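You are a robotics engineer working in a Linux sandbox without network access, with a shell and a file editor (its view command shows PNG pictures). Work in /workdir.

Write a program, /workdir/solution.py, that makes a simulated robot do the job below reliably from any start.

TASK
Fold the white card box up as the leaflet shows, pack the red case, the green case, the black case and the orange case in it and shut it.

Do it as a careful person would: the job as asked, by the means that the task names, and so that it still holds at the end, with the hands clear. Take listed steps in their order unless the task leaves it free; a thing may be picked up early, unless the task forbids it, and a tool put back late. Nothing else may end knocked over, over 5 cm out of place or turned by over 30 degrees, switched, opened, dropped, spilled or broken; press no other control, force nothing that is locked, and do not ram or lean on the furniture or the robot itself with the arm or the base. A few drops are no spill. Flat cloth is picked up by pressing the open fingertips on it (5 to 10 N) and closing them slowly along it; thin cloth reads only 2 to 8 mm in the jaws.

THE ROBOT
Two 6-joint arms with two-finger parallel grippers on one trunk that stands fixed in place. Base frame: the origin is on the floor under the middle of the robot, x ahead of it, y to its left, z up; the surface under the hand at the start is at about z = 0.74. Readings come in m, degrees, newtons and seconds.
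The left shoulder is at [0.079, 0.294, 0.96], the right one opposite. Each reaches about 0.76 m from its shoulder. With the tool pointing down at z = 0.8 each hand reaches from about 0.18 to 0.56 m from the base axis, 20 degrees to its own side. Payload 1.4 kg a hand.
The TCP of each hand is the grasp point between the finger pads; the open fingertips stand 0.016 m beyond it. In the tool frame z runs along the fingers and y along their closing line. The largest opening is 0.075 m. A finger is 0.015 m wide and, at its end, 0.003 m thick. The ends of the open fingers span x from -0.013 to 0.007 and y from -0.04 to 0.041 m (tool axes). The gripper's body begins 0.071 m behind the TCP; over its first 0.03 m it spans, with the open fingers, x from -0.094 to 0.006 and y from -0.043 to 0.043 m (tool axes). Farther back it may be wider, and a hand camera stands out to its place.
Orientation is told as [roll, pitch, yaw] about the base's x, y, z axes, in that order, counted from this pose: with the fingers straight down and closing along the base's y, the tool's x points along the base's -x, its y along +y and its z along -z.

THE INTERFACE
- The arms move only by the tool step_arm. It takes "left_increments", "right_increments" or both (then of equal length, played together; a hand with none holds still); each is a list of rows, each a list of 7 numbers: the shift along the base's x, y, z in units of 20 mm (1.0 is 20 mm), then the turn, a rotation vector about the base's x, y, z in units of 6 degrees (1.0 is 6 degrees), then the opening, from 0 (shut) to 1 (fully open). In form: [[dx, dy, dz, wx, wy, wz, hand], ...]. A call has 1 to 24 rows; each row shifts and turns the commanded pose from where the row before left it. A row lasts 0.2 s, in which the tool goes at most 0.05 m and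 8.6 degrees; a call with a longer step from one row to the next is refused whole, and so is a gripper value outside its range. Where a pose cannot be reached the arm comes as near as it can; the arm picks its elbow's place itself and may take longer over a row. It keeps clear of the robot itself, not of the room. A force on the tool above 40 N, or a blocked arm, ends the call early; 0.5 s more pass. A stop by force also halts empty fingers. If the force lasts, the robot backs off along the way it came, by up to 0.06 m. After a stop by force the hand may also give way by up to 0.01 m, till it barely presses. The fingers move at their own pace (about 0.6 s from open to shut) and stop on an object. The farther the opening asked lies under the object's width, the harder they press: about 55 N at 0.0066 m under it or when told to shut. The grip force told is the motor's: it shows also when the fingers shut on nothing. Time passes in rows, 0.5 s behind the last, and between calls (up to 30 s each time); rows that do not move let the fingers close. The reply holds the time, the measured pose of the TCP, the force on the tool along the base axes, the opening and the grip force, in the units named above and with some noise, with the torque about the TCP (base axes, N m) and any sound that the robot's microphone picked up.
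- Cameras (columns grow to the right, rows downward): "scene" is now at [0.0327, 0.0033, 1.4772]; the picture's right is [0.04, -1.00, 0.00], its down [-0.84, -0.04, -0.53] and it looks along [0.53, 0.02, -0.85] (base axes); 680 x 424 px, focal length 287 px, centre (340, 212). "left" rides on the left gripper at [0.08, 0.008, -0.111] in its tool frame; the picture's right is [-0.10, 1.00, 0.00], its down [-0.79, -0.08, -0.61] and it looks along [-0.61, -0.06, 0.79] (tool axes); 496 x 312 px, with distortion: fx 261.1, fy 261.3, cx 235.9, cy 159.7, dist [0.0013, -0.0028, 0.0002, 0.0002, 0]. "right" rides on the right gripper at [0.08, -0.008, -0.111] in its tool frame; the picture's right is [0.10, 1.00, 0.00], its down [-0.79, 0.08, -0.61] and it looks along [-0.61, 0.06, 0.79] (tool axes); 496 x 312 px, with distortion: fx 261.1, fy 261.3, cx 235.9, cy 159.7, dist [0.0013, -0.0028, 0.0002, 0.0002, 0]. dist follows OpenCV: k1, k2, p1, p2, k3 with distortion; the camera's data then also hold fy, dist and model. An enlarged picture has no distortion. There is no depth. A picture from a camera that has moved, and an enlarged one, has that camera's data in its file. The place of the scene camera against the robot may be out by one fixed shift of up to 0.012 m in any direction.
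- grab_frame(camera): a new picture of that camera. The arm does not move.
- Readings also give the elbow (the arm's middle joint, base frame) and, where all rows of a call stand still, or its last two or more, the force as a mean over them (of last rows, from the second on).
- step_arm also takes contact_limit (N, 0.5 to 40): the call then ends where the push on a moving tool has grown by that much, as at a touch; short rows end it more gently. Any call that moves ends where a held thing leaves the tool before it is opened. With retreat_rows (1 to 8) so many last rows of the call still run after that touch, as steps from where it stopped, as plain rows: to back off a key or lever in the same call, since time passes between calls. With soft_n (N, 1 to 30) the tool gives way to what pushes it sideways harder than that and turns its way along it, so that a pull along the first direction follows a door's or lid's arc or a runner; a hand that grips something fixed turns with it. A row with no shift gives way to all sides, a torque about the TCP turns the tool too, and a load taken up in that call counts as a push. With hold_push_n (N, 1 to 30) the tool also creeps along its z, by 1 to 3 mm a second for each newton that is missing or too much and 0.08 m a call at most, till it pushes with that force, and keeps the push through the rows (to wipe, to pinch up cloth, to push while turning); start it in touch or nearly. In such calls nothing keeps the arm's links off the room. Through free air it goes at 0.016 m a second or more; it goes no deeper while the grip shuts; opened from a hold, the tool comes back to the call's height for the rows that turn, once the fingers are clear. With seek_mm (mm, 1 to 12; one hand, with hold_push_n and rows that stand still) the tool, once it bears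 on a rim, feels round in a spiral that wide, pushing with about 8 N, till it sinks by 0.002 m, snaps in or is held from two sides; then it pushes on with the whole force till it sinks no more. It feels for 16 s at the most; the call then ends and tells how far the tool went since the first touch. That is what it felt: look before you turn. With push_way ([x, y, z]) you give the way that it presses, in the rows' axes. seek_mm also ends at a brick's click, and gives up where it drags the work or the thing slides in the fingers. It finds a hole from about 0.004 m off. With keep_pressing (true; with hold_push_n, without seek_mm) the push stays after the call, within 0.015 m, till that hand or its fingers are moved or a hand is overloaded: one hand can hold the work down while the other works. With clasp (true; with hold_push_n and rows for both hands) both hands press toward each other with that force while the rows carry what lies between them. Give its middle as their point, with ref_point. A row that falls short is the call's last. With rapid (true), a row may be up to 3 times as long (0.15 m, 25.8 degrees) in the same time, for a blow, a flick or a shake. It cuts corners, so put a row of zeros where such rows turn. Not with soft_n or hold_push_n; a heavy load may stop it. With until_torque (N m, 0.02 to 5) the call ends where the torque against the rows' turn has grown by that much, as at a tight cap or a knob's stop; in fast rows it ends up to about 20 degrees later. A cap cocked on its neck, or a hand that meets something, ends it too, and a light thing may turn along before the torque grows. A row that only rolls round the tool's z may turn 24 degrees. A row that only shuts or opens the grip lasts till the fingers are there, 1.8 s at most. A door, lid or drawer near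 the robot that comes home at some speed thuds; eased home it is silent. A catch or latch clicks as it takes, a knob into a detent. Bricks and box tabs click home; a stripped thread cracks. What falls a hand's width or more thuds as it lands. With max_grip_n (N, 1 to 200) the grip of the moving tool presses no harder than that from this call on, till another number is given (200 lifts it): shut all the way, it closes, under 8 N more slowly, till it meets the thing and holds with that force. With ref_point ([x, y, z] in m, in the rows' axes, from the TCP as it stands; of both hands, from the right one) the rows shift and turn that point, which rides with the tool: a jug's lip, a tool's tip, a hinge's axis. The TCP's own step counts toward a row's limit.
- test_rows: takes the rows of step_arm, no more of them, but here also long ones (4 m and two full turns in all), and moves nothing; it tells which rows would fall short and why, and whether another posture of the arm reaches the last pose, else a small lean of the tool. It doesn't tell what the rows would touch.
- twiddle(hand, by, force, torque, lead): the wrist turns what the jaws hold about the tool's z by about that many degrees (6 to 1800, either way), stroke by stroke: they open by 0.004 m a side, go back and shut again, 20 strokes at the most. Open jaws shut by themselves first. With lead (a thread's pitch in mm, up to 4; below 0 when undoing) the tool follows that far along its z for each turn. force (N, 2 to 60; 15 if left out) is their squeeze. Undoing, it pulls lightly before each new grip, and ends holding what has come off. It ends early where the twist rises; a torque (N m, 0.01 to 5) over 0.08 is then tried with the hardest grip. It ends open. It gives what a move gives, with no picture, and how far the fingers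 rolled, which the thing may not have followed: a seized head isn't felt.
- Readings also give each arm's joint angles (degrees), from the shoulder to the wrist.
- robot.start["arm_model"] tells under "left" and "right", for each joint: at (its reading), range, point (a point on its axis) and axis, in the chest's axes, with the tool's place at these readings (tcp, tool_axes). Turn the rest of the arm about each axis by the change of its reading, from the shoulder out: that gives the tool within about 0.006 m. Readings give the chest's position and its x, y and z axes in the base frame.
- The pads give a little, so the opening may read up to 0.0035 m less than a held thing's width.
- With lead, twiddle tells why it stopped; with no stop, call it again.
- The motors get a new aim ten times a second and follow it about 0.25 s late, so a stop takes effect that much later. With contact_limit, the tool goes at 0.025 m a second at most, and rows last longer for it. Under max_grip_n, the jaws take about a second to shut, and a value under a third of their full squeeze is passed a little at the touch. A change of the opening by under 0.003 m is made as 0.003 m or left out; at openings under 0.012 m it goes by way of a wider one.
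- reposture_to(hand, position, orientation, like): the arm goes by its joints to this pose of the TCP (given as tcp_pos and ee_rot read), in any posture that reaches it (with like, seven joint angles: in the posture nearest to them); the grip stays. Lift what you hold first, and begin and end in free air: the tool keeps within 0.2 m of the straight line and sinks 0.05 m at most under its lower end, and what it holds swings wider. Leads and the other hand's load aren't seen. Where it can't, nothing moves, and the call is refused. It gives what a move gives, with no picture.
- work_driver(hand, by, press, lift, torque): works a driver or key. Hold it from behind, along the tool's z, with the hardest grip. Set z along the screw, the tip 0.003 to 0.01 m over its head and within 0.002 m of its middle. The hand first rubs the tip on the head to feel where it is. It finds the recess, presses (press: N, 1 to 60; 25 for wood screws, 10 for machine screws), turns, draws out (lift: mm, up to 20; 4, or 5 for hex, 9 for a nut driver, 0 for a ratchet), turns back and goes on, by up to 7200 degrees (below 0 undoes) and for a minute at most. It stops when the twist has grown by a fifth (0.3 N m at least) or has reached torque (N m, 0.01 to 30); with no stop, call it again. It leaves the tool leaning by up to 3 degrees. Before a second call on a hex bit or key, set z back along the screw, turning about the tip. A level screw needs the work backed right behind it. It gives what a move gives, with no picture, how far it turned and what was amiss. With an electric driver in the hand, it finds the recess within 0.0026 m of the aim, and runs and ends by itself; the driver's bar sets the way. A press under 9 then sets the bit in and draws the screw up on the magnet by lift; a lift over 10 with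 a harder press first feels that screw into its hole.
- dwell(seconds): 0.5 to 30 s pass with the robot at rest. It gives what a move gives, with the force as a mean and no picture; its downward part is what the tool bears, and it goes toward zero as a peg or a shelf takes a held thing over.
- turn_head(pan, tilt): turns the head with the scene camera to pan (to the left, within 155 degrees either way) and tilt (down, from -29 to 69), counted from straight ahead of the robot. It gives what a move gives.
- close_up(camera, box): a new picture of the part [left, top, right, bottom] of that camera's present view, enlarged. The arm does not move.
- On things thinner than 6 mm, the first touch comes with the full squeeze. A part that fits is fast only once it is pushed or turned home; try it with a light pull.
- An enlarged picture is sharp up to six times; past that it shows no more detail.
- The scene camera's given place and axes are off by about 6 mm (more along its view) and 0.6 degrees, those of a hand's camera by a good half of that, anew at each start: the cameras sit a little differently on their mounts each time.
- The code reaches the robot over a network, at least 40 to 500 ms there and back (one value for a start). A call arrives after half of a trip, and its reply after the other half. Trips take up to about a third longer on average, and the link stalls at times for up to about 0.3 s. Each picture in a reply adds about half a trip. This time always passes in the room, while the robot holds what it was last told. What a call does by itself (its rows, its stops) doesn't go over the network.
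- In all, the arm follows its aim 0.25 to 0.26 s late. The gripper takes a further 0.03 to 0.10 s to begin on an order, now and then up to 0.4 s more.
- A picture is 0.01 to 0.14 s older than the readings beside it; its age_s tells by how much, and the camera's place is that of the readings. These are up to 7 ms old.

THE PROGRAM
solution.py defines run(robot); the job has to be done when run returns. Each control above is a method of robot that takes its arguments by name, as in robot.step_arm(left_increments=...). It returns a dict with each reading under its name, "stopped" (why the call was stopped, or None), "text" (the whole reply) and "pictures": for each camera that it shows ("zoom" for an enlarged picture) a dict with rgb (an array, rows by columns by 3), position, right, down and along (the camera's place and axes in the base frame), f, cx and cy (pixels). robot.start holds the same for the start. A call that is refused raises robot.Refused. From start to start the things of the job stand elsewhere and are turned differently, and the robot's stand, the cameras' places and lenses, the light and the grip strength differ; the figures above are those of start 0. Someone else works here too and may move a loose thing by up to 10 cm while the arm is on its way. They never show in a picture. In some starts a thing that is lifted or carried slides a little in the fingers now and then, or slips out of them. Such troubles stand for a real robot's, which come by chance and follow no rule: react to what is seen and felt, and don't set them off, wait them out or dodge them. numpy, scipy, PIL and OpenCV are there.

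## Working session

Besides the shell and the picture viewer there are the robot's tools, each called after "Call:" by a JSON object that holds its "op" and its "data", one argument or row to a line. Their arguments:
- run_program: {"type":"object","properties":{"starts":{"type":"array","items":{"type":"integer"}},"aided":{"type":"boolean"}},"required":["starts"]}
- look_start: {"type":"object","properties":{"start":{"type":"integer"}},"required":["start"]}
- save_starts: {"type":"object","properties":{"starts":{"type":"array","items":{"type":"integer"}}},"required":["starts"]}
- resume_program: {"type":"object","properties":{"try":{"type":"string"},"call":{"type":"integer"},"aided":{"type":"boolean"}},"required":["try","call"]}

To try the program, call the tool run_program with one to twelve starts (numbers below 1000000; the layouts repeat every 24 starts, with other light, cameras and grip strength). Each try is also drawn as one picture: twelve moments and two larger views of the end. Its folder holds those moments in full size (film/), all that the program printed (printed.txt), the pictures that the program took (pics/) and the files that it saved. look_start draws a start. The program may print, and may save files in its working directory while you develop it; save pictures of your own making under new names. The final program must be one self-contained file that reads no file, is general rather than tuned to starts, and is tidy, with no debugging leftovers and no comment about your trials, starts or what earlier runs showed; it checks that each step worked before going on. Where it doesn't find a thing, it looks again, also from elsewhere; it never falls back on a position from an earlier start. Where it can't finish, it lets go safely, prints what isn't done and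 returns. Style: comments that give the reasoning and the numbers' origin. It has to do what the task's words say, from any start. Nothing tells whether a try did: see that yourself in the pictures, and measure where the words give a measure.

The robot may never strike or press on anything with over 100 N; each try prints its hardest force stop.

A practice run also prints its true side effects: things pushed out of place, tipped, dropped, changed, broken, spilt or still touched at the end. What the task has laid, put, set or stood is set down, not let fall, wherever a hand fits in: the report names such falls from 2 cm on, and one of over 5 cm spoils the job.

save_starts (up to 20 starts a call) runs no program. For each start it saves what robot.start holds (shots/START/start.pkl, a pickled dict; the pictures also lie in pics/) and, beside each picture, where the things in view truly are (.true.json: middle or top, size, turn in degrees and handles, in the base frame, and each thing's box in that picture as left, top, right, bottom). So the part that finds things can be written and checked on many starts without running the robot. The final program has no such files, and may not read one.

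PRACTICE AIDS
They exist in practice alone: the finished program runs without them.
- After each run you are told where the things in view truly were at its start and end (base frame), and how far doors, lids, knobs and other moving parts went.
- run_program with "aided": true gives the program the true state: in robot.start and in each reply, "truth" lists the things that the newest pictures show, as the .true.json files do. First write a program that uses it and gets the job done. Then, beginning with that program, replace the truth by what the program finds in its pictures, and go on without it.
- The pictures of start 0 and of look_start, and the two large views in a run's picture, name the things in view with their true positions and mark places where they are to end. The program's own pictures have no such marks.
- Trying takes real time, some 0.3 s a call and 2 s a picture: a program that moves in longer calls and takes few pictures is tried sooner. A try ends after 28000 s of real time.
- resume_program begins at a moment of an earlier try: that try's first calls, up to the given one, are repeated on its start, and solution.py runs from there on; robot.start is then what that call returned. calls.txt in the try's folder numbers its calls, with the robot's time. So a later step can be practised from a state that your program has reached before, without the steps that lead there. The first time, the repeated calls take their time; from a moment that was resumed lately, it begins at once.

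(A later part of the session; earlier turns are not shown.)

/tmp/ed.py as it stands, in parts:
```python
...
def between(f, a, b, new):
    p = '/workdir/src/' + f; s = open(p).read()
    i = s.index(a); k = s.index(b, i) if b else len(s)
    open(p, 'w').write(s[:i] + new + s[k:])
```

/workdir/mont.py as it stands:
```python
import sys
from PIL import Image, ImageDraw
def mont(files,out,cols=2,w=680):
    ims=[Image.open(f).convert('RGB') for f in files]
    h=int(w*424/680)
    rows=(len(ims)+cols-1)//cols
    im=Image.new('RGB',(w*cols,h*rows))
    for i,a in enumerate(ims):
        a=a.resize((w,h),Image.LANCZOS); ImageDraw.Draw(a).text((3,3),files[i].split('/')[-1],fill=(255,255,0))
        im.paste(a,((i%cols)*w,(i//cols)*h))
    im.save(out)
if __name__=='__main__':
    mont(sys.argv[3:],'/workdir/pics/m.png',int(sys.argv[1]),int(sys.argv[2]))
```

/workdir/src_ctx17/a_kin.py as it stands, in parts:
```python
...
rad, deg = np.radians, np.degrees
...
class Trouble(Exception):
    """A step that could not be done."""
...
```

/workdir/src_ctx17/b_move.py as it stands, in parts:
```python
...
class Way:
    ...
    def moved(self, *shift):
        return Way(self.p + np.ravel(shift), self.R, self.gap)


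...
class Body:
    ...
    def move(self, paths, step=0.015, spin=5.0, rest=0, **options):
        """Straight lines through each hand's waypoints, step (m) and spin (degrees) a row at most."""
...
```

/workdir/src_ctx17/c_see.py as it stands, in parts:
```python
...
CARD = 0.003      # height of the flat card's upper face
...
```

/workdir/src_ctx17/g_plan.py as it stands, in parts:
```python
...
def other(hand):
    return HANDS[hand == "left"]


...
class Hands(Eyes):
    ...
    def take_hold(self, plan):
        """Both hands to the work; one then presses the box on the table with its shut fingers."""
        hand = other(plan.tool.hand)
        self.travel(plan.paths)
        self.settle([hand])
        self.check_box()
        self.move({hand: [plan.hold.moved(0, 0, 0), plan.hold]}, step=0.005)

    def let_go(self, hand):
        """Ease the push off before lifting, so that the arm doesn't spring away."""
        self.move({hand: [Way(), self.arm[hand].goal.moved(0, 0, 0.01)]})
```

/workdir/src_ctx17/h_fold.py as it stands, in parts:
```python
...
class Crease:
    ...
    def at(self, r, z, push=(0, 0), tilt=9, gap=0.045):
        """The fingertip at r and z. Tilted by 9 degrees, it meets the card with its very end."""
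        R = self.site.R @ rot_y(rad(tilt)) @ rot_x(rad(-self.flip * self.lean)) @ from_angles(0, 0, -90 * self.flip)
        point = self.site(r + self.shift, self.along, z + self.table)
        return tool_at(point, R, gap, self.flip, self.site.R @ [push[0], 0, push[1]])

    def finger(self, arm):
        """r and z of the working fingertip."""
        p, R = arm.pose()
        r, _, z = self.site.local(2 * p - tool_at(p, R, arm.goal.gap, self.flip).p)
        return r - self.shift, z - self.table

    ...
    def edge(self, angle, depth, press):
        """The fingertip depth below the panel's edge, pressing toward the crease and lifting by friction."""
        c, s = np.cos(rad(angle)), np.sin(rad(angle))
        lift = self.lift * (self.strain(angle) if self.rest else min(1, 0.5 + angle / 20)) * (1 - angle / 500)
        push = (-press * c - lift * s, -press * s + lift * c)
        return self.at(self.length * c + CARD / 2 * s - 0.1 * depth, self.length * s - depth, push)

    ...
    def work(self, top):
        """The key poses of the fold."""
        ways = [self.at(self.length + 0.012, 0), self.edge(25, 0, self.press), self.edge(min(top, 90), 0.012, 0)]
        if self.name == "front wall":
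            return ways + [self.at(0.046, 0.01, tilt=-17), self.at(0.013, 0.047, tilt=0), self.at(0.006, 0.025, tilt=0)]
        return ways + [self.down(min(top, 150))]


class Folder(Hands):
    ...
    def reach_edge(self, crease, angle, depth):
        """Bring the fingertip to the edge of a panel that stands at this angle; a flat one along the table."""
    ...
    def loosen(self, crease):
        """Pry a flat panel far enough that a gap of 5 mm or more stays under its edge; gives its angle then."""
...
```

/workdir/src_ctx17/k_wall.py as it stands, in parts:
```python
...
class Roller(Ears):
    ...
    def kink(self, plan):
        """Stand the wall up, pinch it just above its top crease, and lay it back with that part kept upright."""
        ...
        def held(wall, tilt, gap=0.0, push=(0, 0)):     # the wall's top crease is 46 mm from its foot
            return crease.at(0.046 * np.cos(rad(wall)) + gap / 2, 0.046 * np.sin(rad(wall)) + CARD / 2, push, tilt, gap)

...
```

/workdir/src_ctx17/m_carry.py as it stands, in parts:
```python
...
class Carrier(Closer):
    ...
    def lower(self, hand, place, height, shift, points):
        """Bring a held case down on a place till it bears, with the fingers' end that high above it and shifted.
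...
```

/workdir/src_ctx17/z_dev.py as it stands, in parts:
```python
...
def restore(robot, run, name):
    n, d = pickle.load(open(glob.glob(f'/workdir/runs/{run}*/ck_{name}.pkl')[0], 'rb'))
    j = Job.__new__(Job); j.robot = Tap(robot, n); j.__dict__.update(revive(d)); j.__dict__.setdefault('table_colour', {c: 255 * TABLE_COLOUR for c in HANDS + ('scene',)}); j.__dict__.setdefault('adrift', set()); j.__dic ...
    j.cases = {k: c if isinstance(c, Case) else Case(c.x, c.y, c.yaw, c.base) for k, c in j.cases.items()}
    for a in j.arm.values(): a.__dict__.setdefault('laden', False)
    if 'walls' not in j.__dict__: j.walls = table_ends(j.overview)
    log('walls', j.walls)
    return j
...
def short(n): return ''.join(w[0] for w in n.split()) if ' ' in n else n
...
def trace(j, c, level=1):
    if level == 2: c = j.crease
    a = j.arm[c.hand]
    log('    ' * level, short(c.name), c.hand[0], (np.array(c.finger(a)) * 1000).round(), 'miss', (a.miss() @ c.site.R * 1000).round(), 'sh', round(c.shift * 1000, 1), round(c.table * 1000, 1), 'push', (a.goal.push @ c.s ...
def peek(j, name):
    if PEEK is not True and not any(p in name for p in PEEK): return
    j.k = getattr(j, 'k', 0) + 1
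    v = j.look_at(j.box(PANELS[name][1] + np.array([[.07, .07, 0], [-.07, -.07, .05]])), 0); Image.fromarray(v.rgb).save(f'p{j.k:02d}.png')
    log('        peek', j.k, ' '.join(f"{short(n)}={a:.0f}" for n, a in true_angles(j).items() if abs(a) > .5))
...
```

Call:
{"op": "resume_program", "data": {
  "try": "135_start1007",
  "call": 375,
  "aided": true
}}

```text
start 1007: the program ran to its end; ended at 573 s after 4 calls; force stops 0; side effects: order box is still touched; order box inner is still touched; picture: runs/139_start1007/film.png
truly, at the start (base frame, m): white card box middle [0.459, 0.054, 0.741], turned -66.0 degrees; red case middle [0.325, 0.235, 0.749], turned 25.0 degrees; white card box inside top [0.461, 0.055, 0.743], turned -66.0 degrees; green case middle [0.41, 0.276, 0.749], turned 50.0 degrees; black case middle [0.325, -0.134, 0.749], turned -124.0 degrees; orange case middle [0.648, -0.16, 0.749], turned -38.0 degrees; white card box left front ear middle [0.337, 0.118, 0.741], turned to -0.0 degrees (shut 90.0, open 0.0); pressure plate middle [0.325, -0.45, 0.744], turned -90.0 degrees; stout brass core middle [0.34, -0.34, 0.751], turned -90.0 degrees; white card box left side middle [0.415, 0.153, 0.741], turned to 0.0 degrees (shut 90.0, open 0.0); thumb nut middle [0.34, -0.565, 0.747], turned -90.0 degrees; white card box wall top middle [0.36, 0.01, 0.741], turned to -0.0 degrees (shut 90.0, open 0.0); white card box front wall middle [0.383, 0.02, 0.741], turned to -0.0 degrees (shut 90.0, open 0.0); white card box inner wall middle [0.338, 0.0, 0.741], turned to 0.0 degrees (shut 90.0, open 0.0); slim brass core middle [0.34, -0.28, 0.751], turned -90.0 degrees; mould clamp middle [0.46, -0.45, 0.776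], turned -90.0 degrees
truly, at the end (base frame, m): white card box middle [0.379, 0.017, 0.741], turned -1.0 degrees; red case middle [0.325, 0.389, 0.749], turned 44.0 degrees; white card box inside top [0.379, 0.018, 0.743], turned -1.0 degrees; green case middle [0.416, 0.391, 0.749], turned 45.0 degrees; black case middle [0.313, -0.224, 0.749], turned -136.0 degrees; orange case middle [0.648, -0.16, 0.749], turned -38.0 degrees; white card box inner wall middle [0.378, -0.063, 0.81], turned to 7.2 degrees (shut 90.0, open 0.0); white card box back wall middle [0.38, 0.1, 0.742], turned to 0.0 degrees (shut 90.0, open 0.0); white card box wall top middle [0.378, -0.061, 0.785], turned to 8.4 degrees (shut 90.0, open 0.0); white card box left back ear middle [0.308, 0.076, 0.771], turned to 89.6 degrees (shut 90.0, open 0.0); white card box front wall middle [0.378, -0.052, 0.762], turned to 69.6 degrees (shut 90.0, open 0.0); white card box right back ear middle [0.453, 0.074, 0.771], turned to 89.6 degrees (shut 90.0, open 0.0); white card box right front ear middle [0.449, -0.047, 0.772], turned to 79.8 degrees (shut 90.0, open 0.0); white card box left side middle [0.284, 0.018, 0.761], turned to 66.9 degrees (shut 90.0, open 0.0); white card box left front ear middle [0.308, -0.045, 0.772], turned to 80.2 degrees (shut 90.0, open 0.0); white card box right side middle [0.475, 0.015, 0.761], turned to 65.8 degrees (shut 90.0, open 0.0)
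truly, parts that move: white card box left front ear turns from 90 (shut) to 0 (open) degrees: -0 at the start, -0 to 145.1 on the way, 80.2 at the end; white card box left side turns from 90 (shut) to 0 (open) degrees: 0 at the start, 0 to 129.6 on the way, 66.9 at the end; white card box wall top turns from 90 (shut) to 0 (open) degrees: -0 at the start, -0 to 14.7 on the way, 8.4 at the end; white card box front wall turns from 90 (shut) to 0 (open) degrees: -0 at the start, -0 to 69.6 on the way, 69.6 at the end; white card box inner wall turns from 90 (shut) to 0 (open) degrees: 0 at the start, 0 to 13.3 on the way, 7.2 at the end; white card box left back ear turns from 90 (shut) to 0 (open) degrees: 0 at the start, 0 to 172 on the way, 89.6 at the end; white card box back wall turns from 90 (shut) to 0 (open) degrees: -0 at the start, -0 to 0.8 on the way, 0 at the end; white card box right side turns from 90 (shut) to 0 (open) degrees: 0 at the start, 0 to 129.6 on the way, 65.8 at the end
fw=70 wt=8 iw=7 ls=67 lfe=80 lbe=90 rs=66 rfe=80 rbe=90
(0.3792, 0.0168, 89.2) [-69. -10.  98.] [6.6, 2.4, -2.8] 0.0439
```

```bash
cd /workdir && python3 mont.py 3 530 runs/139_start1007/z.png runs/139_start1007/right.png runs/139_start1007/left.png runs/136_start1007/p04.png runs/138_start1007/p04.png
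```

```text
(no output)
```

View /workdir/pics/m.png

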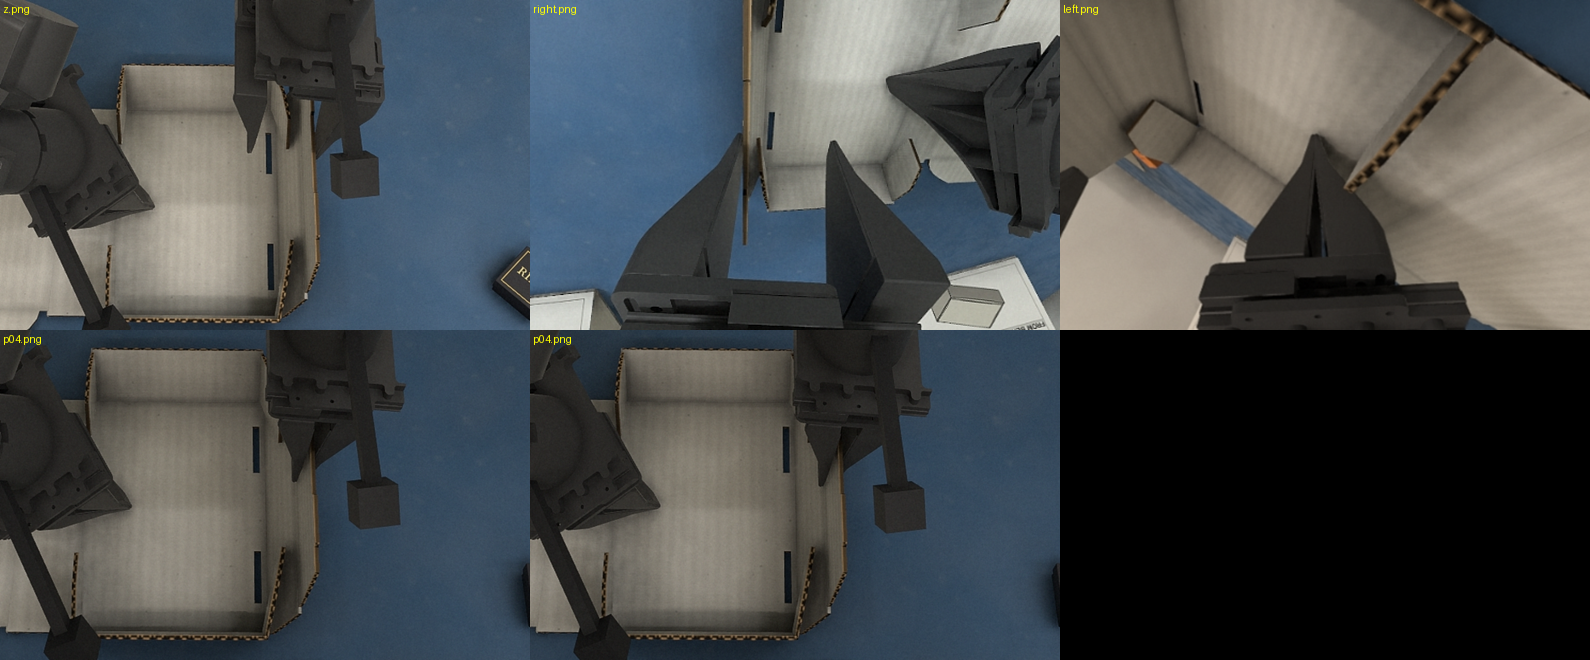

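Call:
{"op": "resume_program", "data": {
  "try": "135_start1007",
  "call": 376,
  "aided": true
}}

```text
start 1007: the program ran to its end; ended at 576 s after 4 calls; force stops 0; side effects: order box is still touched; order box inner is still touched; picture: runs/140_start1007/film.png
truly, at the start (base frame, m): white card box middle [0.459, 0.054, 0.741], turned -66.0 degrees; red case middle [0.325, 0.235, 0.749], turned 25.0 degrees; white card box inside top [0.461, 0.055, 0.743], turned -66.0 degrees; green case middle [0.41, 0.276, 0.749], turned 50.0 degrees; black case middle [0.325, -0.134, 0.749], turned -124.0 degrees; orange case middle [0.648, -0.16, 0.749], turned -38.0 degrees; white card box left front ear middle [0.337, 0.118, 0.741], turned to -0.0 degrees (shut 90.0, open 0.0); pressure plate middle [0.325, -0.45, 0.744], turned -90.0 degrees; stout brass core middle [0.34, -0.34, 0.751], turned -90.0 degrees; white card box left side middle [0.415, 0.153, 0.741], turned to 0.0 degrees (shut 90.0, open 0.0); thumb nut middle [0.34, -0.565, 0.747], turned -90.0 degrees; white card box wall top middle [0.36, 0.01, 0.741], turned to -0.0 degrees (shut 90.0, open 0.0); white card box front wall middle [0.383, 0.02, 0.741], turned to -0.0 degrees (shut 90.0, open 0.0); white card box inner wall middle [0.338, 0.0, 0.741], turned to 0.0 degrees (shut 90.0, open 0.0); slim brass core middle [0.34, -0.28, 0.751], turned -90.0 degrees; mould clamp middle [0.46, -0.45, 0.776], turned -90.0 degrees
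truly, at the end (base frame, m): white card box middle [0.379, 0.017, 0.741], turned -1.0 degrees; red case middle [0.325, 0.389, 0.749], turned 44.0 degrees; white card box inside top [0.379, 0.018, 0.743], turned -1.0 degrees; green case middle [0.416, 0.391, 0.749], turned 45.0 degrees; black case middle [0.313, -0.224, 0.749], turned -136.0 degrees; orange case middle [0.648, -0.16, 0.749], turned -38.0 degrees; white card box inner wall middle [0.378, -0.065, 0.809], turned to 6.3 degrees (shut 90.0, open 0.0); white card box wall top middle [0.378, -0.061, 0.785], turned to 6.6 degrees (shut 90.0, open 0.0); white card box back wall middle [0.38, 0.1, 0.742], turned to 0.0 degrees (shut 90.0, open 0.0); white card box front wall middle [0.378, -0.053, 0.762], turned to 68.7 degrees (shut 90.0, open 0.0); white card box left back ear middle [0.307, 0.076, 0.771], turned to 89.6 degrees (shut 90.0, open 0.0); white card box right front ear middle [0.45, -0.048, 0.772], turned to 78.9 degrees (shut 90.0, open 0.0); white card box right back ear middle [0.454, 0.074, 0.771], turned to 89.6 degrees (shut 90.0, open 0.0); white card box left front ear middle [0.307, -0.046, 0.772], turned to 79.3 degrees (shut 90.0, open 0.0); white card box left side middle [0.284, 0.018, 0.761], turned to 65.7 degrees (shut 90.0, open 0.0); white card box right side middle [0.475, 0.015, 0.761], turned to 64.6 degrees (shut 90.0, open 0.0)
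truly, parts that move: white card box left front ear turns from 90 (shut) to 0 (open) degrees: -0 at the start, -0 to 80.1 on the way, 79.3 at the end; white card box left side turns from 90 (shut) to 0 (open) degrees: 0 at the start, 0 to 66.9 on the way, 65.7 at the end; white card box wall top turns from 90 (shut) to 0 (open) degrees: -0 at the start, -0 to 8.5 on the way, 6.6 at the end; white card box front wall turns from 90 (shut) to 0 (open) degrees: -0 at the start, -0 to 69.3 on the way, 68.7 at the end; white card box inner wall turns from 90 (shut) to 0 (open) degrees: 0 at the start, 0 to 7.3 on the way, 6.3 at the end; white card box back wall turns from 90 (shut) to 0 (open) degrees: 0 at the start, 0 to 0 on the way, 0 at the end; white card box left back ear turns from 90 (shut) to 0 (open) degrees: 89.7 at the start, 89.6 to 89.7 on the way, 89.6 at the end; white card box right back ear turns from 90 (shut) to 0 (open) degrees: 89.6 at the start, 89.6 to 89.6 on the way, 89.6 at the end
fw=69 wt=7 iw=6 ls=66 lfe=79 lbe=90 rs=65 rfe=79 rbe=90
(0.3792, 0.0168, 89.2) [-88.  -7.  65.] [5.2, 3.0, -2.6] 0.0023
```

```bash
cd /workdir && grep -n -A62 "    def move" src/b_move.py; grep -n -A14 "def settle" src/*.py; grep -n -A8 "^def tool_at" src/*.py; grep -n -A6 "def miss" src/*.py
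```

```text
26:    def moved(self, *shift):
27-        return Way(self.p + np.ravel(shift), self.R, self.gap)
28-
29-
30-def dense(ways, step):
31-    """The same path with its waypoints about step (m) apart."""
32-    far = np.r_[0, np.cumsum([np.linalg.norm(b.p - a.p) for a, b in zip(ways, ways[1:])])]
33-    at = np.interp(np.linspace(0, far[-1], int(far[-1] / step) + 2), far, np.arange(len(ways)))
34-    return [ways[i].toward(ways[i + 1], t - i) for t, i in zip(at, np.minimum(at.astype(int), len(ways) - 2))]
35-
36-
37-def bending(hand, q, push):
38-    """How far the command must lie beyond the joints for this push."""
39-    points, axes, p, _ = chain(hand, q)
40-    return np.cross(axes, p - points) @ push * (1 / STIFFNESS + GIVE)
41-
42-
43-class Arm:
44-    """One arm: where it truly is, and the commands that bring it to a true pose."""
45-
46-    def __init__(self, hand, reply):
47-        self.hand = hand
48-        self.offset = np.zeros(6)      # true joint angles less their readings
49-        self.shift = np.zeros(3)       # true place of the arm's foot less the nominal one
50-        self.droop = np.zeros(6)       # readings less commands, apart from friction
51-        self.read(reply)
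52-        self.restart(self.told)
53-
54-    def read(self, reply):
55-        R = from_angles(*reply[self.hand + "_ee_rot"])
56-        self.told = (np.array(reply[self.hand + "_tcp_pos"]) + R @ TIP, R)
57-        self.q = inverse(self.hand, *self.told)
58-        if self.q is None:
59-            self.q = rad(np.delete(reply[self.hand + "_joint angles"], 2))
60-        self.gap = reply[self.hand + "_opening"]
61-        # A grip on something thicker than doubled card is a grip on a case.
62-        self.laden = reply[self.hand + "_grip_force"] > 12 and self.gap > 0.014
63-        self.force = np.array(reply[self.hand + "_wrist_force"])  #dev
64-
65-    def restart(self, command):
66-        """Go on from where the arm is, with this pose as the robot's present command."""
67-        q = inverse(self.hand, *command)
68-        self.command, self.q_command = command, self.q.copy() if q is None else q
69-        self.q_aim, self.way = self.q.copy(), np.zeros(6)   # the readings aimed at; which way each joint last turned
70-        self.goal = Way(*self.pose(), min(self.gap, GAP))
71-
72-    def without(self, rows):
73-        """The command as it stands if these last rows have not been carried out."""
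74-        p, R = self.command
75-        tcp = p - R @ TIP
76-        for row in rows[::-1]:
77-            tcp, R = tcp - 0.02 * row[:3], turn(-rad(6) * row[3:6]) @ R
78-        return tcp + R @ TIP, R
79-
80-    def true(self, q):
81-        """The true pose at these readings of the joints."""
82-        p, R = forward(self.hand, q + self.offset)
83-        return p + self.shift, R
84-
85-    def joints(self, p, R):
86-        """The readings of the joints at this true pose, or None."""
87-        q = inverse(self.hand, p - self.shift, R)
88-        return None if q is None else q - self.offset
--
206:    def move(self, paths, step=0.015, spin=5.0, rest=0, **options):
207-        """Straight lines through each hand's waypoints, step (m) and spin (degrees) a row at most."""
208-        paths = {h: [p] if isinstance(p, Way) else p for h, p in paths.items()}
209-        last = {h: self.arm[h].goal for h in paths}
210-        goals = {h: [] for h in paths}
211-        for i in range(max(map(len, paths.values()))):
212-            ends = {h: p[i].after(last[h]) if i < len(p) else last[h] for h, p in paths.items()}
213-            count = max(max(np.linalg.norm(e.p - last[h].p) / step,
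214-                            deg(np.linalg.norm(turn_vector(e.R @ last[h].R.T))) / spin,
215-                            np.linalg.norm(e.push - last[h].push) / 3,
216-                            abs(e.gap - last[h].gap) / 0.025, 1) for h, e in ends.items())
217-            count = int(np.ceil(count - 1e-6))
218-            for h, e in ends.items():
219-                goals[h] += [last[h].toward(e, (k + 1) / count) for k in range(count)]
220-            last = ends
221-        for h in paths:
222-            for g in goals[h]:
223-                self.arm[h].reading_for(g.p, g.R)
224-        goals = {h: g + g[-1:] * rest for h, g in goals.items()}
225-        ends = {h: last.get(h, self.arm[h].goal) for h in HANDS}
226-        for _ in range(12):
227-            done = self.send({h: [self.arm[h].row(g) for g in ways] for h, ways in goals.items()}, **options)
228-            count = max(map(len, goals.values())) - done
229-            if count == 0:
230-                for h in goals:
231-                    self.arm[h].goal = ends[h]
232-                return
233-            goals = {h: goals[h][done:] if h in goals else [ends[h]] * count for h in HANDS}
234-        raise Trouble("a move was cut short again and again")
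235-
236-    def travel(self, paths, **options):
237-        """A brisk move through free air; the miss at its end tells how the arm droops."""
238-        self.move(paths, step=0.03, spin=6.0, **options)
239-        for h in paths:
240-            arm = self.arm[h]
241-            arm.droop += 0.35 * np.clip(arm.q - arm.q_aim, -0.03, 0.03)
242-
243-    def follow(self, hand, ways, most=2.2, backing=None):
244-        """Creep along close waypoints against a load that is known only roughly.
245-
246-        Each step aims just beyond where the finger has got to, and its lag or lead corrects the
247-        push, so the soft arm never winds up far enough to shoot ahead.
248-        """
249-        arm, places = self.arm[hand], np.array([w.p for w in ways])
250-        ahead = [unit(d) for d in np.gradient(places, axis=0)]
251-        expected = [max(w.push @ d, 1.0) for w, d in zip(ways, ahead)]
252-        here, more = 0, 0.0
253-        self.move({hand: ways[0]}, step=0.004)
254-        for _ in range(2 * len(ways) + 10):
255-            way, direction, size = ways[here + 1], ahead[here + 1], expected[here + 1]
256-            # Friction between pad and card, 0.55 at best, limits how steeply an added push can lift.
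257-            extra = np.r_[direction[:2], min(direction[2], 0.55 * np.hypot(*direction[:2]))]
258-            extra = more * (extra / (extra @ direction) if more > 0 else direction)
259-            goals = {hand: Way(way.p, way.R, way.gap, way.push + extra)}
260-            if backing:
261-                goals.update(backing(goals[hand]))
262-            self.move(goals)
263-            self.trace(hand, 2)  #dev
264-            more = max(more - SOFTEST * arm.miss() @ direction, -size)
265-            distance = np.linalg.norm(places - arm.pose()[0], axis=1)
266-            here = distance.argmin()
267-            if here == len(ways) - 1:
268-                return True
src/b_move.py:273:    def settle(self, hands, within=0.0015, tries=3):
src/b_move.py-274-        """Take up what is left of the miss, in free air."""
src/b_move.py-275-        for _ in range(tries):
src/b_move.py-276-            rows = {}
src/b_move.py-277-            for h in hands:
src/b_move.py-278-                arm = self.arm[h]
src/b_move.py-279-                if np.linalg.norm(arm.miss()) > within:
src/b_move.py-280-                    error = arm.q_aim - arm.q
src/b_move.py-281-                    way = np.where(abs(error) > rad(0.2), np.sign(error), arm.way)
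src/b_move.py-282-                    q = arm.q_command + np.where(way * arm.way < 0, (way - arm.way) * FRICTION * 0.8, 0)
src/b_move.py-283-                    arm.way = way
src/b_move.py-284-                    rows[h] = [arm.row_to(q + np.where(abs(error) > rad(0.12), 0.8 * error, 0))]
src/b_move.py-285-            if not rows:
src/b_move.py-286-                return
src/b_move.py-287-            self.send(rows)
src/g_plan.py:36:def tool_at(point, R, gap=0.0, finger=0, push=(0, 0, 0)):
src/g_plan.py-37-    """The waypoint that puts the lowest corner of a fingertip (0: of both, shut) at a point."""
src/g_plan.py-38-    corner = np.array([-0.006 * np.clip(R[2, 0] / 0.1, -1, 1), finger * gap / 2, 0])
src/g_plan.py-39-    return Way(point - R @ corner, R, gap, push)
src/g_plan.py-40-
src/g_plan.py-41-
src/g_plan.py-42-def ranked(options, least=0):
src/g_plan.py-43-    """The options whose first entry, a score, is above least; the best first.
src/g_plan.py-44-
src/b_move.py:127:    def miss(self):
src/b_move.py-128-        return self.pose()[0] - self.goal.p
src/b_move.py-129-
src/b_move.py-130-
src/b_move.py-131-def number_after(words, text):
src/b_move.py-132-    found = re.search(words + r" (\d+\.?\d*)", text)
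src/b_move.py-133-    return float(found.group(1)) if found else 1.0
--
src/c_see.py:151:        def misses(x):
src/c_see.py-152-            seen = view.pixel(points[found], view.place + x[:3], turn(x[3:]) @ view.axes)
src/c_see.py-153-            return np.r_[((seen - uv[found]) * n[found]).sum(1), x[:3] / 0.02, x[3:] / 0.1]
src/c_see.py-154-
src/c_see.py-155-        fit = least_squares(misses, np.zeros(6), loss="cauchy", f_scale=max(0.4, reach / 6), x_scale=0.01)
src/c_see.py-156-        view.place, view.axes = view.place + fit.x[:3], turn(fit.x[3:]) @ view.axes
src/c_see.py-157-    view.spread = np.linalg.inv(fit.jac.T @ fit.jac) * 0.4 ** 2
--
src/f_eyes.py:77:        def miss(place, axes, view, box):
src/f_eyes.py-78-            return np.r_[place - box(blank.local(view.place)), turn_vector(axes @ (box.R @ blank.R.T @ view.axes).T)]
src/f_eyes.py-79-
src/f_eyes.py:80:        def misses(x):
src/f_eyes.py-81-            box, out = Frame(*x[36:]), []
src/f_eyes.py-82-            models = {h: model(h, part) for h, part in zip(HANDS, x[:30].reshape(2, 15))}
src/f_eyes.py-83-            for (h, q, view), weight in zip(shots, weights):
src/f_eyes.py-84-                offset, shift, eye, eye_axes = models[h]
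src/f_eyes.py-85-                p, R = forward(h, q + offset + sag(h, q))
src/f_eyes.py-86-                out.append(weight @ miss(p + shift + R @ eye, R @ eye_axes, view, box))
```

```bash
cd /workdir && python3 - <<'EOF'
import sys; sys.path.insert(0,'/workdir/dev')
from ed import *
between('k_wall.py', '        def held(wall, tilt, gap=0.0, push=(0, 0)):', '        self.take_hold(plan)\n        start', '''        def held(wall, tilt, gap=0.0, push=(0, 0), reach=0.046):
            return crease.at(reach * np.cos(rad(wall)) + gap / 2, reach * np.sin(rad(wall)) + CARD / 2, push, tilt, gap)

''')
between('k_wall.py', '        self.move({hand: 2 * [held(78, 9, 0.02, (-1, 0))]', '        self.move({hand: [held(20, -10)', '''        # The top's two creases are 43 and 50 mm from the wall's foot, and the fingers stop about 2 mm short.
        for reach in (FIRST, 0.04):
            self.move({hand: 2 * [held(78, 9, 0.02, (-1, 0), reach)] + [held(78, 9, reach=reach)]},
                      step=0.006, max_grip_n=30, rest=3)
            self.trace(crease); self.peek('front wall')  #dev
            if self.arm[hand].gap < CARD / 3:
                raise Trouble("the fingers missed the front wall")
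            self.move({hand: [held(55, -5), held(30, -12), held(8, -17, 0, (0, -2))]}, step=0.004, spin=3.0, rest=1)
            self.trace(crease); self.peek('front wall')  #dev
            if crease.finger(self.arm[hand])[0] < 0.046 or reach < 0.043:
                break
            # So far out, the wall has bent at its second crease: it is straightened, and pinched lower.
            self.move({hand: [held(wall, tilt, reach=0.053) for wall, tilt in ((30, 0), (45, 20), (55, 25))]}, step=0.004)
            self.trace(crease); self.peek('front wall')  #dev
            self.move({hand: [held(70, 9, reach=0.053), held(70, 9, 0.02, reach=0.053)]}, step=0.004, rest=2)
            self.trace(crease); self.peek('front wall')  #dev
''')
EOF
sed -n 1,45p src/k_wall.py; cat > src/x1.py <<'EOF'
FIRST = 0.052
def run(robot):
    global PEEK, STOP
    PEEK = ('front wall',)
    STOP = lambda j, steps: steps[0] == 'right wing' or j.tries[steps[0]] > 0
    j = restore(robot, '136_start1007', 12)
    try: j.work()
    except Stop: pass
EOF
./mk.sh x1
```

```text
# ---------------------------------------------------------------- the front wall

class Roller(Ears):
    """The front wall is kinked at its top, rolled over the ears, and pressed till its tabs click."""

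    def kink(self, plan):
        """Stand the wall up, pinch it just above its top crease, and lay it back with that part kept upright."""
        crease, hand = plan.tool, plan.tool.hand

        def held(wall, tilt, gap=0.0, push=(0, 0), reach=0.046):
            return crease.at(reach * np.cos(rad(wall)) + gap / 2, reach * np.sin(rad(wall)) + CARD / 2, push, tilt, gap)

        self.take_hold(plan)
        start = self.loosen(crease)
        depth = min(crease.length * np.sin(rad(start)), 0.016)
        self.reach_edge(crease, start, depth)
        self.move({hand: [crease.edge(angle, max(depth, deeper), crease.lift * np.interp(angle, [10, 60], [1.8, 0.3]))
                          for angle, deeper in zip(np.linspace(start, 78, 6), np.linspace(depth, 0.012, 6))]}, step=0.004)
        self.trace(crease); self.peek('front wall')  #dev
        # The top's two creases are 43 and 50 mm from the wall's foot, and the fingers stop about 2 mm short.
        for reach in (FIRST, 0.04):
            self.move({hand: 2 * [held(78, 9, 0.02, (-1, 0), reach)] + [held(78, 9, reach=reach)]},
                      step=0.006, max_grip_n=30, rest=3)
            self.trace(crease); self.peek('front wall')  #dev
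            if self.arm[hand].gap < CARD / 3:
                raise Trouble("the fingers missed the front wall")
            self.move({hand: [held(55, -5), held(30, -12), held(8, -17, 0, (0, -2))]}, step=0.004, spin=3.0, rest=1)
            self.trace(crease); self.peek('front wall')  #dev
            if crease.finger(self.arm[hand])[0] < 0.046 or reach < 0.043:
                break
            # So far out, the wall has bent at its second crease: it is straightened, and pinched lower.
            self.move({hand: [held(wall, tilt, reach=0.053) for wall, tilt in ((30, 0), (45, 20), (55, 25))]}, step=0.004)
            self.trace(crease); self.peek('front wall')  #dev
            self.move({hand: [held(70, 9, reach=0.053), held(70, 9, 0.02, reach=0.053)]}, step=0.004, rest=2)
            self.trace(crease); self.peek('front wall')  #dev
        self.move({hand: [held(20, -10), held(33, 0)]}, step=0.004, spin=3.0)
        self.move({hand: held(33, 0, 0.03)}, rest=2)
        self.move({hand: self.arm[hand].goal.moved(0, 0, 0.06)})
        self.let_go(other(hand))

    def plan_roll(self, name):
        """The rolling hand must also leave room for all that the other one does meanwhile."""
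        spots, force, _ = fold_recipe(name)
```

Call:
{"op": "resume_program", "data": {
  "try": "136_start1007",
  "call": 364,
  "aided": true
}}

```text
start 1007: the program ran to its end; ended at 810 s after 149 calls; force stops 0; side effects: none; picture: runs/141_start1007/film.png
truly, at the start (base frame, m): white card box middle [0.459, 0.054, 0.741], turned -66.0 degrees; red case middle [0.325, 0.235, 0.749], turned 25.0 degrees; white card box inside top [0.461, 0.055, 0.743], turned -66.0 degrees; green case middle [0.41, 0.276, 0.749], turned 50.0 degrees; black case middle [0.325, -0.134, 0.749], turned -124.0 degrees; orange case middle [0.648, -0.16, 0.749], turned -38.0 degrees; white card box left front ear middle [0.337, 0.118, 0.741], turned to -0.0 degrees (shut 90.0, open 0.0); pressure plate middle [0.325, -0.45, 0.744], turned -90.0 degrees; stout brass core middle [0.34, -0.34, 0.751], turned -90.0 degrees; white card box left side middle [0.415, 0.153, 0.741], turned to 0.0 degrees (shut 90.0, open 0.0); thumb nut middle [0.34, -0.565, 0.747], turned -90.0 degrees; white card box wall top middle [0.36, 0.01, 0.741], turned to -0.0 degrees (shut 90.0, open 0.0); white card box front wall middle [0.383, 0.02, 0.741], turned to -0.0 degrees (shut 90.0, open 0.0); white card box inner wall middle [0.338, 0.0, 0.741], turned to 0.0 degrees (shut 90.0, open 0.0); slim brass core middle [0.34, -0.28, 0.751], turned -90.0 degrees; mould clamp middle [0.46, -0.45, 0.776], turned -90.0 degrees
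truly, at the end (base frame, m): white card box middle [0.378, 0.013, 0.742], turned -1.0 degrees; red case middle [0.324, 0.389, 0.749], turned 45.0 degrees; white card box inside top [0.378, 0.014, 0.743], turned -1.0 degrees; green case middle [0.415, 0.389, 0.749], turned 45.0 degrees; black case middle [0.316, -0.224, 0.749], turned -91.0 degrees; orange case middle [0.648, -0.16, 0.749], turned -38.0 degrees; pressure plate middle [0.325, -0.45, 0.744], turned -90.0 degrees; stout brass core middle [0.34, -0.34, 0.751], turned -90.0 degrees; slim brass core middle [0.34, -0.28, 0.751], turned -90.0 degrees; thumb nut middle [0.34, -0.565, 0.747], turned -90.0 degrees; yellow mould half middle [0.43, -0.31, 0.748], turned -90.0 degrees; white card box lid flap middle [0.382, 0.247, 0.742], turned to 0.4 degrees (shut 90.0, open 0.0); mould clamp middle [0.46, -0.45, 0.776], turned -90.0 degrees; white card box left lid wing middle [0.283, 0.178, 0.742], turned to 0.2 degrees (shut 90.0, open 0.0); thumb nut middle [0.34, -0.63, 0.747], turned -90.0 degrees; pink mould half middle [0.43, -0.595, 0.748], turned -90.0 degrees
truly, parts that move: white card box left front ear turns from 90 (shut) to 0 (open) degrees: -0 at the start, -0 to 118 on the way, 86 at the end; white card box left side turns from 90 (shut) to 0 (open) degrees: 0 at the start, 0 to 92.1 on the way, 70.1 at the end; white card box wall top turns from 90 (shut) to 0 (open) degrees: -0 at the start, -0.5 to 17.4 on the way, 5.6 at the end; white card box front wall turns from 90 (shut) to 0 (open) degrees: -0 at the start, -0 to 90.9 on the way, 52.3 at the end; white card box inner wall turns from 90 (shut) to 0 (open) degrees: 0 at the start, 0 to 123.7 on the way, 73.4 at the end; white card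 box lid flap turns from 90 (shut) to 0 (open) degrees: 0 at the start, 0 to 0.4 on the way, 0.4 at the end; white card box left lid wing turns from 90 (shut) to 0 (open) degrees: 0 at the start, 0 to 0.2 on the way, 0.2 at the end; white card box lid turns from 90 (shut) to 0 (open) degrees: 0 at the start, 0 to 0.3 on the way, 0.3 at the end
```

```bash
cd /workdir && awk '/peek 3 /,0' runs/141_start1007/log.txt | sed 's/lbe=[0-9]* //g; s/rbe=[0-9]*//g' | tr -s ' '
```

```text
 peek 3 fw=67 wt=9 iw=8 ls=68 lfe=80 rs=66 rfe=78 
 fw r [17. 51.] miss [ 6. 0. -2.] sh 0.0 1.4 push [0. 0.] gap 2.3
 peek 4 fw=69 wt=6 iw=6 ls=67 lfe=80 rs=64 rfe=79 
 fw r [47. 11.] miss [2. 0. 3.] sh 0.0 1.4 push [ 0. -2.] gap 2.3
 peek 5 fw=6 wt=11 iw=90 ls=67 lfe=76 rs=64 rfe=73 
 fw r [41. 34.] miss [ 11. -1. -10.] sh 0.0 1.4 push [0. 0.] gap 2.3
 peek 6 fw=37 iw=31 ls=67 lfe=76 rs=64 rfe=73 
 fw r [35. 48.] miss [ 7. -1. -4.] sh 0.0 1.4 push [0. 0.] gap 20.3
 peek 7 fw=46 wt=1 iw=42 ls=67 lfe=76 rs=64 rfe=73 
 fw r [44. 43.] miss [35. -2. 2.] sh 0.0 1.4 push [0. 0.] gap 2.3
 peek 8 fw=30 wt=2 iw=56 ls=67 lfe=76 rs=64 rfe=73 
 fw r [44. 17.] miss [-2. -1. 9.] sh 0.0 1.4 push [ 0. -2.] gap 2.3
 peek 9 wt=7 iw=100 ls=67 lfe=76 rs=64 rfe=73 
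 s15 (0.3817, 0.0208, 89.3) [ 0.7 -1.2 0.3] [0.19 0. ] fw=18 wt=43 iw=9 ls=68 lfe=77 rs=65 rfe=73 
P14 call 418 t 624 cpu 5: ['front wall'] 0
 plan 0.0291 right {'flip': -1, 'lean': 0}
 check 0.24
 fw r [11. 39.] miss [-6. 1. -0.] sh 0.0 0.0 push [-1.5 -6. ] gap 42.5
 peek 10 fw=89 wt=7 iw=81 ls=71 lfe=118 rs=70 rfe=120 
 fw r [10. 37.] miss [-6. 1. -2.] sh 0.0 0.0 push [-1.5 -6. ] gap 42.5
 peek 11 fw=89 wt=7 iw=84 ls=76 lfe=89 rs=76 rfe=89 
 fw r [ 1. 40.] miss [-0. 1. -2.] sh 0.0 0.0 push [-2. -6.] gap 33.5
 peek 12 fw=91 wt=7 iw=89 ls=78 lfe=91 rs=78 rfe=91 
 fw r [ 4. 39.] miss [ 2. 0. 36.] sh 0.0 0.0 push [ 0. -4.] gap 33.8
 peek 13 fw=91 wt=13 iw=100 ls=80 lfe=92 rs=80 rfe=92 
 fw r [ 7. 31.] miss [ -6. 0. -10.] sh 0.0 0.0 push [-2. -5.] gap 40.7
 peek 14 fw=86 wt=7 iw=98 ls=80 lfe=89 rs=80 rfe=89 
 fw r [ 1. 32.] miss [ -0. 0. -11.] sh 0.0 0.0 push [-2. -6.] gap 33.3
 peek 15 fw=88 wt=7 iw=107 ls=81 lfe=89 rs=81 rfe=89 
 fw r [ 1. 26.] miss [-1. -0. 23.] sh 0.0 0.0 push [ 0. -4.] gap 32.9
 peek 16 fw=91 wt=17 iw=114 ls=83 lfe=91 rs=83 rfe=91 
 fw r [15. 25.] miss [ 2. -2. -16.] sh 0.0 0.0 push [-2. -5.] gap 40.5
 peek 17 fw=86 wt=11 iw=112 bw=-1 ls=84 lfe=89 rs=84 rfe=89 
STOP stopped in row 3 (right hand): the held thing left the tool; the commanded pose is now the measured one
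 near [(8, 6, 373), (9, 16, 373), (9, 17, 373)] [array([377., 119., 188.]), array([-46., -0., 31.])]
 fw r [ 2. 28.] miss [ 1. 1. -15.] sh 0.0 0.0 push [-2. -6.] gap 32.9
 peek 18 fw=89 wt=10 iw=124 bw=-2 ls=86 lfe=89 rs=86 rfe=89 
 fw r [11. 8.] miss [ 9. -0. 4.] sh 0.0 0.0 push [ 0. -4.] gap 38.5
 peek 19 fw=86 iw=121 ls=85 lfe=89 rs=85 rfe=89 
 fw r [-3. 8.] miss [1. 2. 5.] sh 0.0 0.0 push [ 0. -2.] gap 38.5
 peek 20 fw=86 iw=121 ls=85 lfe=89 rs=85 rfe=89 
 press 10.0 [-68. 64. 51.] False
 peek 21 fw=85 iw=121 ls=85 lfe=89 rs=85 rfe=89 
 press 14.5 [-69. 66. 51.] False
 peek 22 fw=85 iw=122 ls=85 lfe=89 rs=85 rfe=89 
 press 19.0 [-68. 67. 50.] False
 peek 23 fw=85 wt=1 iw=122 ls=86 lfe=89 rs=86 rfe=89 
 press 23.5 [-70. 68. 49.] False
 peek 24 fw=85 wt=1 iw=122 ls=86 lfe=89 rs=86 rfe=89 
 press 28.0 [-69. 69. 46.] False
 peek 25 fw=85 wt=2 iw=122 ls=86 lfe=89 rs=86 rfe=89 
 realigned left [1. 1. 1.] [ 0.25 -0.13 0.31 -0.21 -0.03 0.32]
 realigned right [-1. -3. 1.] [ 0.31 -0.02 0.28 -0.36 0.18 0.43]
 s16 (0.3800, 0.0115, 89.6) [ 2. -1.5 0.6] [0.21 0.01] fw=46 wt=53 iw=35 ls=71 lfe=98 rs=72 rfe=92 
P15 call 513 t 810 cpu 12: ['front wall'] 1
```

```bash
cd /workdir && python3 - <<'EOF'
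import sys; sys.path.insert(0,'/workdir/dev')
from ed import *
between('k_wall.py', '    def kink(self, plan):', '    def plan_roll', '''    def kink(self, plan):
        """Stand the wall up, pinch it between the two creases of its top, and lay it back with that part kept upright.

        These creases are 43 and 50 mm from its foot. The wall can be rolled only if the first one has been bent.
        """
        crease, hand, arm = plan.tool, plan.tool.hand, self.arm[plan.tool.hand]

        def held(wall, tilt, gap=0.0, push=(0, 0), reach=0.046):
            return crease.at(reach * np.cos(rad(wall)) + gap / 2, reach * np.sin(rad(wall)) + CARD / 2, push, tilt, gap)

        def pinch(reach, push, grip):
            ways = 2 * [held(78, 9, 0.02, (-push, 0), reach)] + [held(78, 9, 0, (1 - push, 0), reach)]
            self.move({hand: ways}, step=0.006, max_grip_n=grip, rest=3)
            self.trace(crease); self.peek('front wall')  #dev
            if arm.gap < CARD / 3:
                raise Trouble("the fingers missed the front wall")

        def lay_back():
            self.move({hand: [held(55, -5), held(30, -12), held(8, -17, 0, (0, -2))]}, step=0.004, spin=3.0, rest=1)
            self.trace(crease); self.peek('front wall')  #dev

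        self.take_hold(plan)
        start = self.loosen(crease)
        depth = min(crease.length * np.sin(rad(start)), 0.016)
        self.reach_edge(crease, start, depth)
        self.move({hand: [crease.edge(angle, max(depth, deeper), crease.lift * np.interp(angle, [10, 60], [1.8, 0.3]))
                          for angle, deeper in zip(np.linspace(start, 78, 6), np.linspace(depth, 0.012, 6))]}, step=0.004)
        self.trace(crease); self.peek('front wall')  #dev
        pinch(FIRST, 1, 30)     # on their way down the fingers stop about 2 mm short
        excess = np.hypot(*crease.finger(arm)) - 0.046
        if excess > 0.003 and FIRST < 0.05:
            pinch(0.044 - excess, 1, 30)
        lay_back()
        if crease.finger(arm)[0] > 0.0455:
            # So far out, it is the second crease that has bent. Raising the wall from here takes 5 N,
            # and only the full grip keeps that crease straight from now on.
            self.move({hand: [held(30, -5, 0, (-3, 3), 0.052), held(70, 9, 0, (-5, 1), 0.052),
                              held(78, 9, 0.02, (-5, 0), 0.052)]}, step=0.004, spin=3.0, rest=2)
            self.trace(crease); self.peek('front wall')  #dev
            pinch(0.04, 5, 200)
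            lay_back()
        self.move({hand: [held(20, -10), held(33, 0)]}, step=0.004, spin=3.0)
        self.move({hand: held(33, 0, 0.03)}, rest=2)
        self.move({hand: arm.goal.moved(0, 0, 0.06)})
        self.let_go(other(hand))

''')
EOF
./mk.sh x1
```

```text
(no output)
```

Call:
{"op": "resume_program", "data": {
  "try": "136_start1007",
  "call": 364,
  "aided": true
}}

```text
start 1007: the program ran to its end; ended at 774 s after 128 calls; force stops 0; side effects: none; picture: runs/142_start1007/film.png
truly, at the start (base frame, m): white card box middle [0.459, 0.054, 0.741], turned -66.0 degrees; red case middle [0.325, 0.235, 0.749], turned 25.0 degrees; white card box inside top [0.461, 0.055, 0.743], turned -66.0 degrees; green case middle [0.41, 0.276, 0.749], turned 50.0 degrees; black case middle [0.325, -0.134, 0.749], turned -124.0 degrees; orange case middle [0.648, -0.16, 0.749], turned -38.0 degrees; white card box left front ear middle [0.337, 0.118, 0.741], turned to -0.0 degrees (shut 90.0, open 0.0); pressure plate middle [0.325, -0.45, 0.744], turned -90.0 degrees; stout brass core middle [0.34, -0.34, 0.751], turned -90.0 degrees; white card box left side middle [0.415, 0.153, 0.741], turned to 0.0 degrees (shut 90.0, open 0.0); thumb nut middle [0.34, -0.565, 0.747], turned -90.0 degrees; white card box wall top middle [0.36, 0.01, 0.741], turned to -0.0 degrees (shut 90.0, open 0.0); white card box front wall middle [0.383, 0.02, 0.741], turned to -0.0 degrees (shut 90.0, open 0.0); white card box inner wall middle [0.338, 0.0, 0.741], turned to 0.0 degrees (shut 90.0, open 0.0); slim brass core middle [0.34, -0.28, 0.751], turned -90.0 degrees; mould clamp middle [0.46, -0.45, 0.776], turned -90.0 degrees
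truly, at the end (base frame, m): white card box middle [0.383, 0.033, 0.742], turned 4.0 degrees; red case middle [0.324, 0.389, 0.749], turned 45.0 degrees; white card box inside top [0.383, 0.035, 0.743], turned 4.0 degrees; green case middle [0.415, 0.389, 0.749], turned 45.0 degrees; black case middle [0.316, -0.224, 0.749], turned -91.0 degrees; orange case middle [0.648, -0.16, 0.749], turned -38.0 degrees; pressure plate middle [0.325, -0.45, 0.744], turned -90.0 degrees; stout brass core middle [0.34, -0.34, 0.751], turned -90.0 degrees; slim brass core middle [0.34, -0.28, 0.751], turned -90.0 degrees; white card box lid flap middle [0.368, 0.267, 0.742], turned to 0.0 degrees (shut 90.0, open 0.0); thumb nut middle [0.34, -0.565, 0.747], turned -90.0 degrees; yellow mould half middle [0.43, -0.31, 0.748], turned -90.0 degrees; mould clamp middle [0.46, -0.45, 0.776], turned -90.0 degrees; white card box left lid wing middle [0.275, 0.191, 0.742], turned to 0.0 degrees (shut 90.0, open 0.0); white card box lid middle [0.373, 0.194, 0.742], turned to 0.1 degrees (shut 90.0, open 0.0); thumb nut middle [0.34, -0.63, 0.747], turned -90.0 degrees
truly, parts that move: white card box left front ear turns from 90 (shut) to 0 (open) degrees: -0 at the start, -0 to 122.5 on the way, 76 at the end; white card box left side turns from 90 (shut) to 0 (open) degrees: 0 at the start, 0 to 91 on the way, 70.1 at the end; white card box wall top turns from 90 (shut) to 0 (open) degrees: -0 at the start, -2.1 to 15.9 on the way, 4.2 at the end; white card box front wall turns from 90 (shut) to 0 (open) degrees: -0 at the start, -0 to 98.3 on the way, 56.5 at the end; white card box inner wall turns from 90 (shut) to 0 (open) degrees: 0 at the start, -3.3 to 96.9 on the way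, 55.9 at the end; white card box lid flap turns from 90 (shut) to 0 (open) degrees: 0 at the start, 0 to 0 on the way, 0 at the end; white card box left lid wing turns from 90 (shut) to 0 (open) degrees: 0 at the start, 0 to 0 on the way, 0 at the end; white card box lid turns from 90 (shut) to 0 (open) degrees: 0 at the start, 0 to 0.1 on the way, 0.1 at the end
Trying again: the inner wall doesn't go down
```

```bash
cd /workdir && awk '/peek 3 /,0' runs/142_start1007/log.txt | sed 's/lbe=[0-9]* //g; s/rbe=[0-9]*//g; s/sh 0.0 [0-9.]*//' | tr -s ' '
```

```text
 peek 3 fw=68 wt=11 iw=8 ls=68 lfe=80 rs=66 rfe=79 
 fw r [19. 50.] miss [ 8. 1. -2.] push [0. 0.] gap 2.3
 peek 4 fw=67 wt=8 iw=6 ls=67 lfe=79 rs=64 rfe=78 
 fw r [47. 13.] miss [2. 0. 5.] push [ 0. -2.] gap 2.3
 peek 5 fw=9 wt=15 iw=83 ls=67 lfe=76 rs=64 rfe=73 
 fw r [13. 53.] miss [-8. -1. 1.] push [-5. 0.] gap 18.4
 peek 6 fw=75 wt=4 iw=27 ls=66 lfe=82 rs=64 rfe=82 
 fw r [ 5. 54.] miss [-3. -2. 14.] push [-4. 0.] gap 2.5
 peek 7 fw=85 wt=-2 iw=-3 ls=65 lfe=87 rs=64 rfe=87 
 fw r [47. 13.] miss [2. 0. 5.] push [ 0. -2.] gap 2.5
 peek 8 fw=7 wt=12 iw=88 ls=65 lfe=76 rs=64 rfe=73 
 s15 (0.3816, 0.0203, 89.3) [ 0.6 -0.7 0.3] [0.2 0. ] fw=26 wt=40 iw=5 ls=67 lfe=77 rs=64 rfe=73 
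P14 call 417 t 623 cpu 5: ['front wall'] 0
 plan 0.029 right {'flip': -1, 'lean': 0}
 check 0.26
 fw r [11. 40.] miss [-5. 1. 1.] push [-1.5 -6. ] gap 44.6
 peek 9 fw=98 wt=8 iw=63 ls=70 lfe=118 rs=69 rfe=120 
 fw r [11. 39.] miss [-6. 0. 0.] push [-1.5 -6. ] gap 44.5
 peek 10 fw=94 wt=10 iw=69 ls=71 lfe=114 rs=81 rfe=118 
 fw r [-2. 44.] miss [-3. -0. 1.] push [-2. -6.] gap 32.8
 peek 11 fw=97 wt=10 iw=71 ls=74 lfe=120 rs=75 rfe=123 
 fw r [-0. 50.] miss [-2. -2. 47.] push [ 0. -4.] gap 32.2
 peek 12 fw=97 wt=14 iw=70 ls=76 lfe=122 rs=75 rfe=123 
 fw r [ 5. 37.] miss [-8. 4. -3.] push [-2. -5.] gap 41.0
 peek 13 fw=90 wt=12 iw=79 ls=77 lfe=104 rs=77 rfe=91 
 fw r [-3. 42.] miss [-4. 4. -0.] push [-2. -6.] gap 33.1
 peek 14 fw=91 wt=12 iw=79 ls=77 lfe=104 rs=77 rfe=93 
 fw r [-1. 47.] miss [-3. 3. 44.] push [ 0. -4.] gap 32.8
 peek 15 fw=92 wt=15 iw=82 ls=80 lfe=105 rs=78 rfe=94 
 fw r [ 4. 36.] miss [-8. 4. -4.] push [-2. -5.] gap 41.6
 peek 16 fw=88 wt=12 iw=84 ls=77 lfe=89 rs=77 rfe=89 
 fw r [-5. 41.] miss [-6. 3. -1.] push [-2. -6.] gap 32.9
 peek 17 fw=91 wt=11 iw=82 ls=77 lfe=93 rs=77 rfe=93 
 fw r [-2. 40.] miss [-4. 2. 37.] push [ 0. -4.] gap 33.1
 peek 18 fw=91 wt=15 iw=97 ls=80 lfe=92 rs=80 rfe=92 
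!! Trying again: the inner wall doesn't go down
 s16 (0.3840, 0.0324, 93.8) [ 1. -0.6 -0.2] [0.21 0. ] fw=50 wt=47 iw=21 ls=71 lfe=76 rs=71 rfe=74 
P15 call 492 t 773 cpu 14: ['front wall'] 1
```

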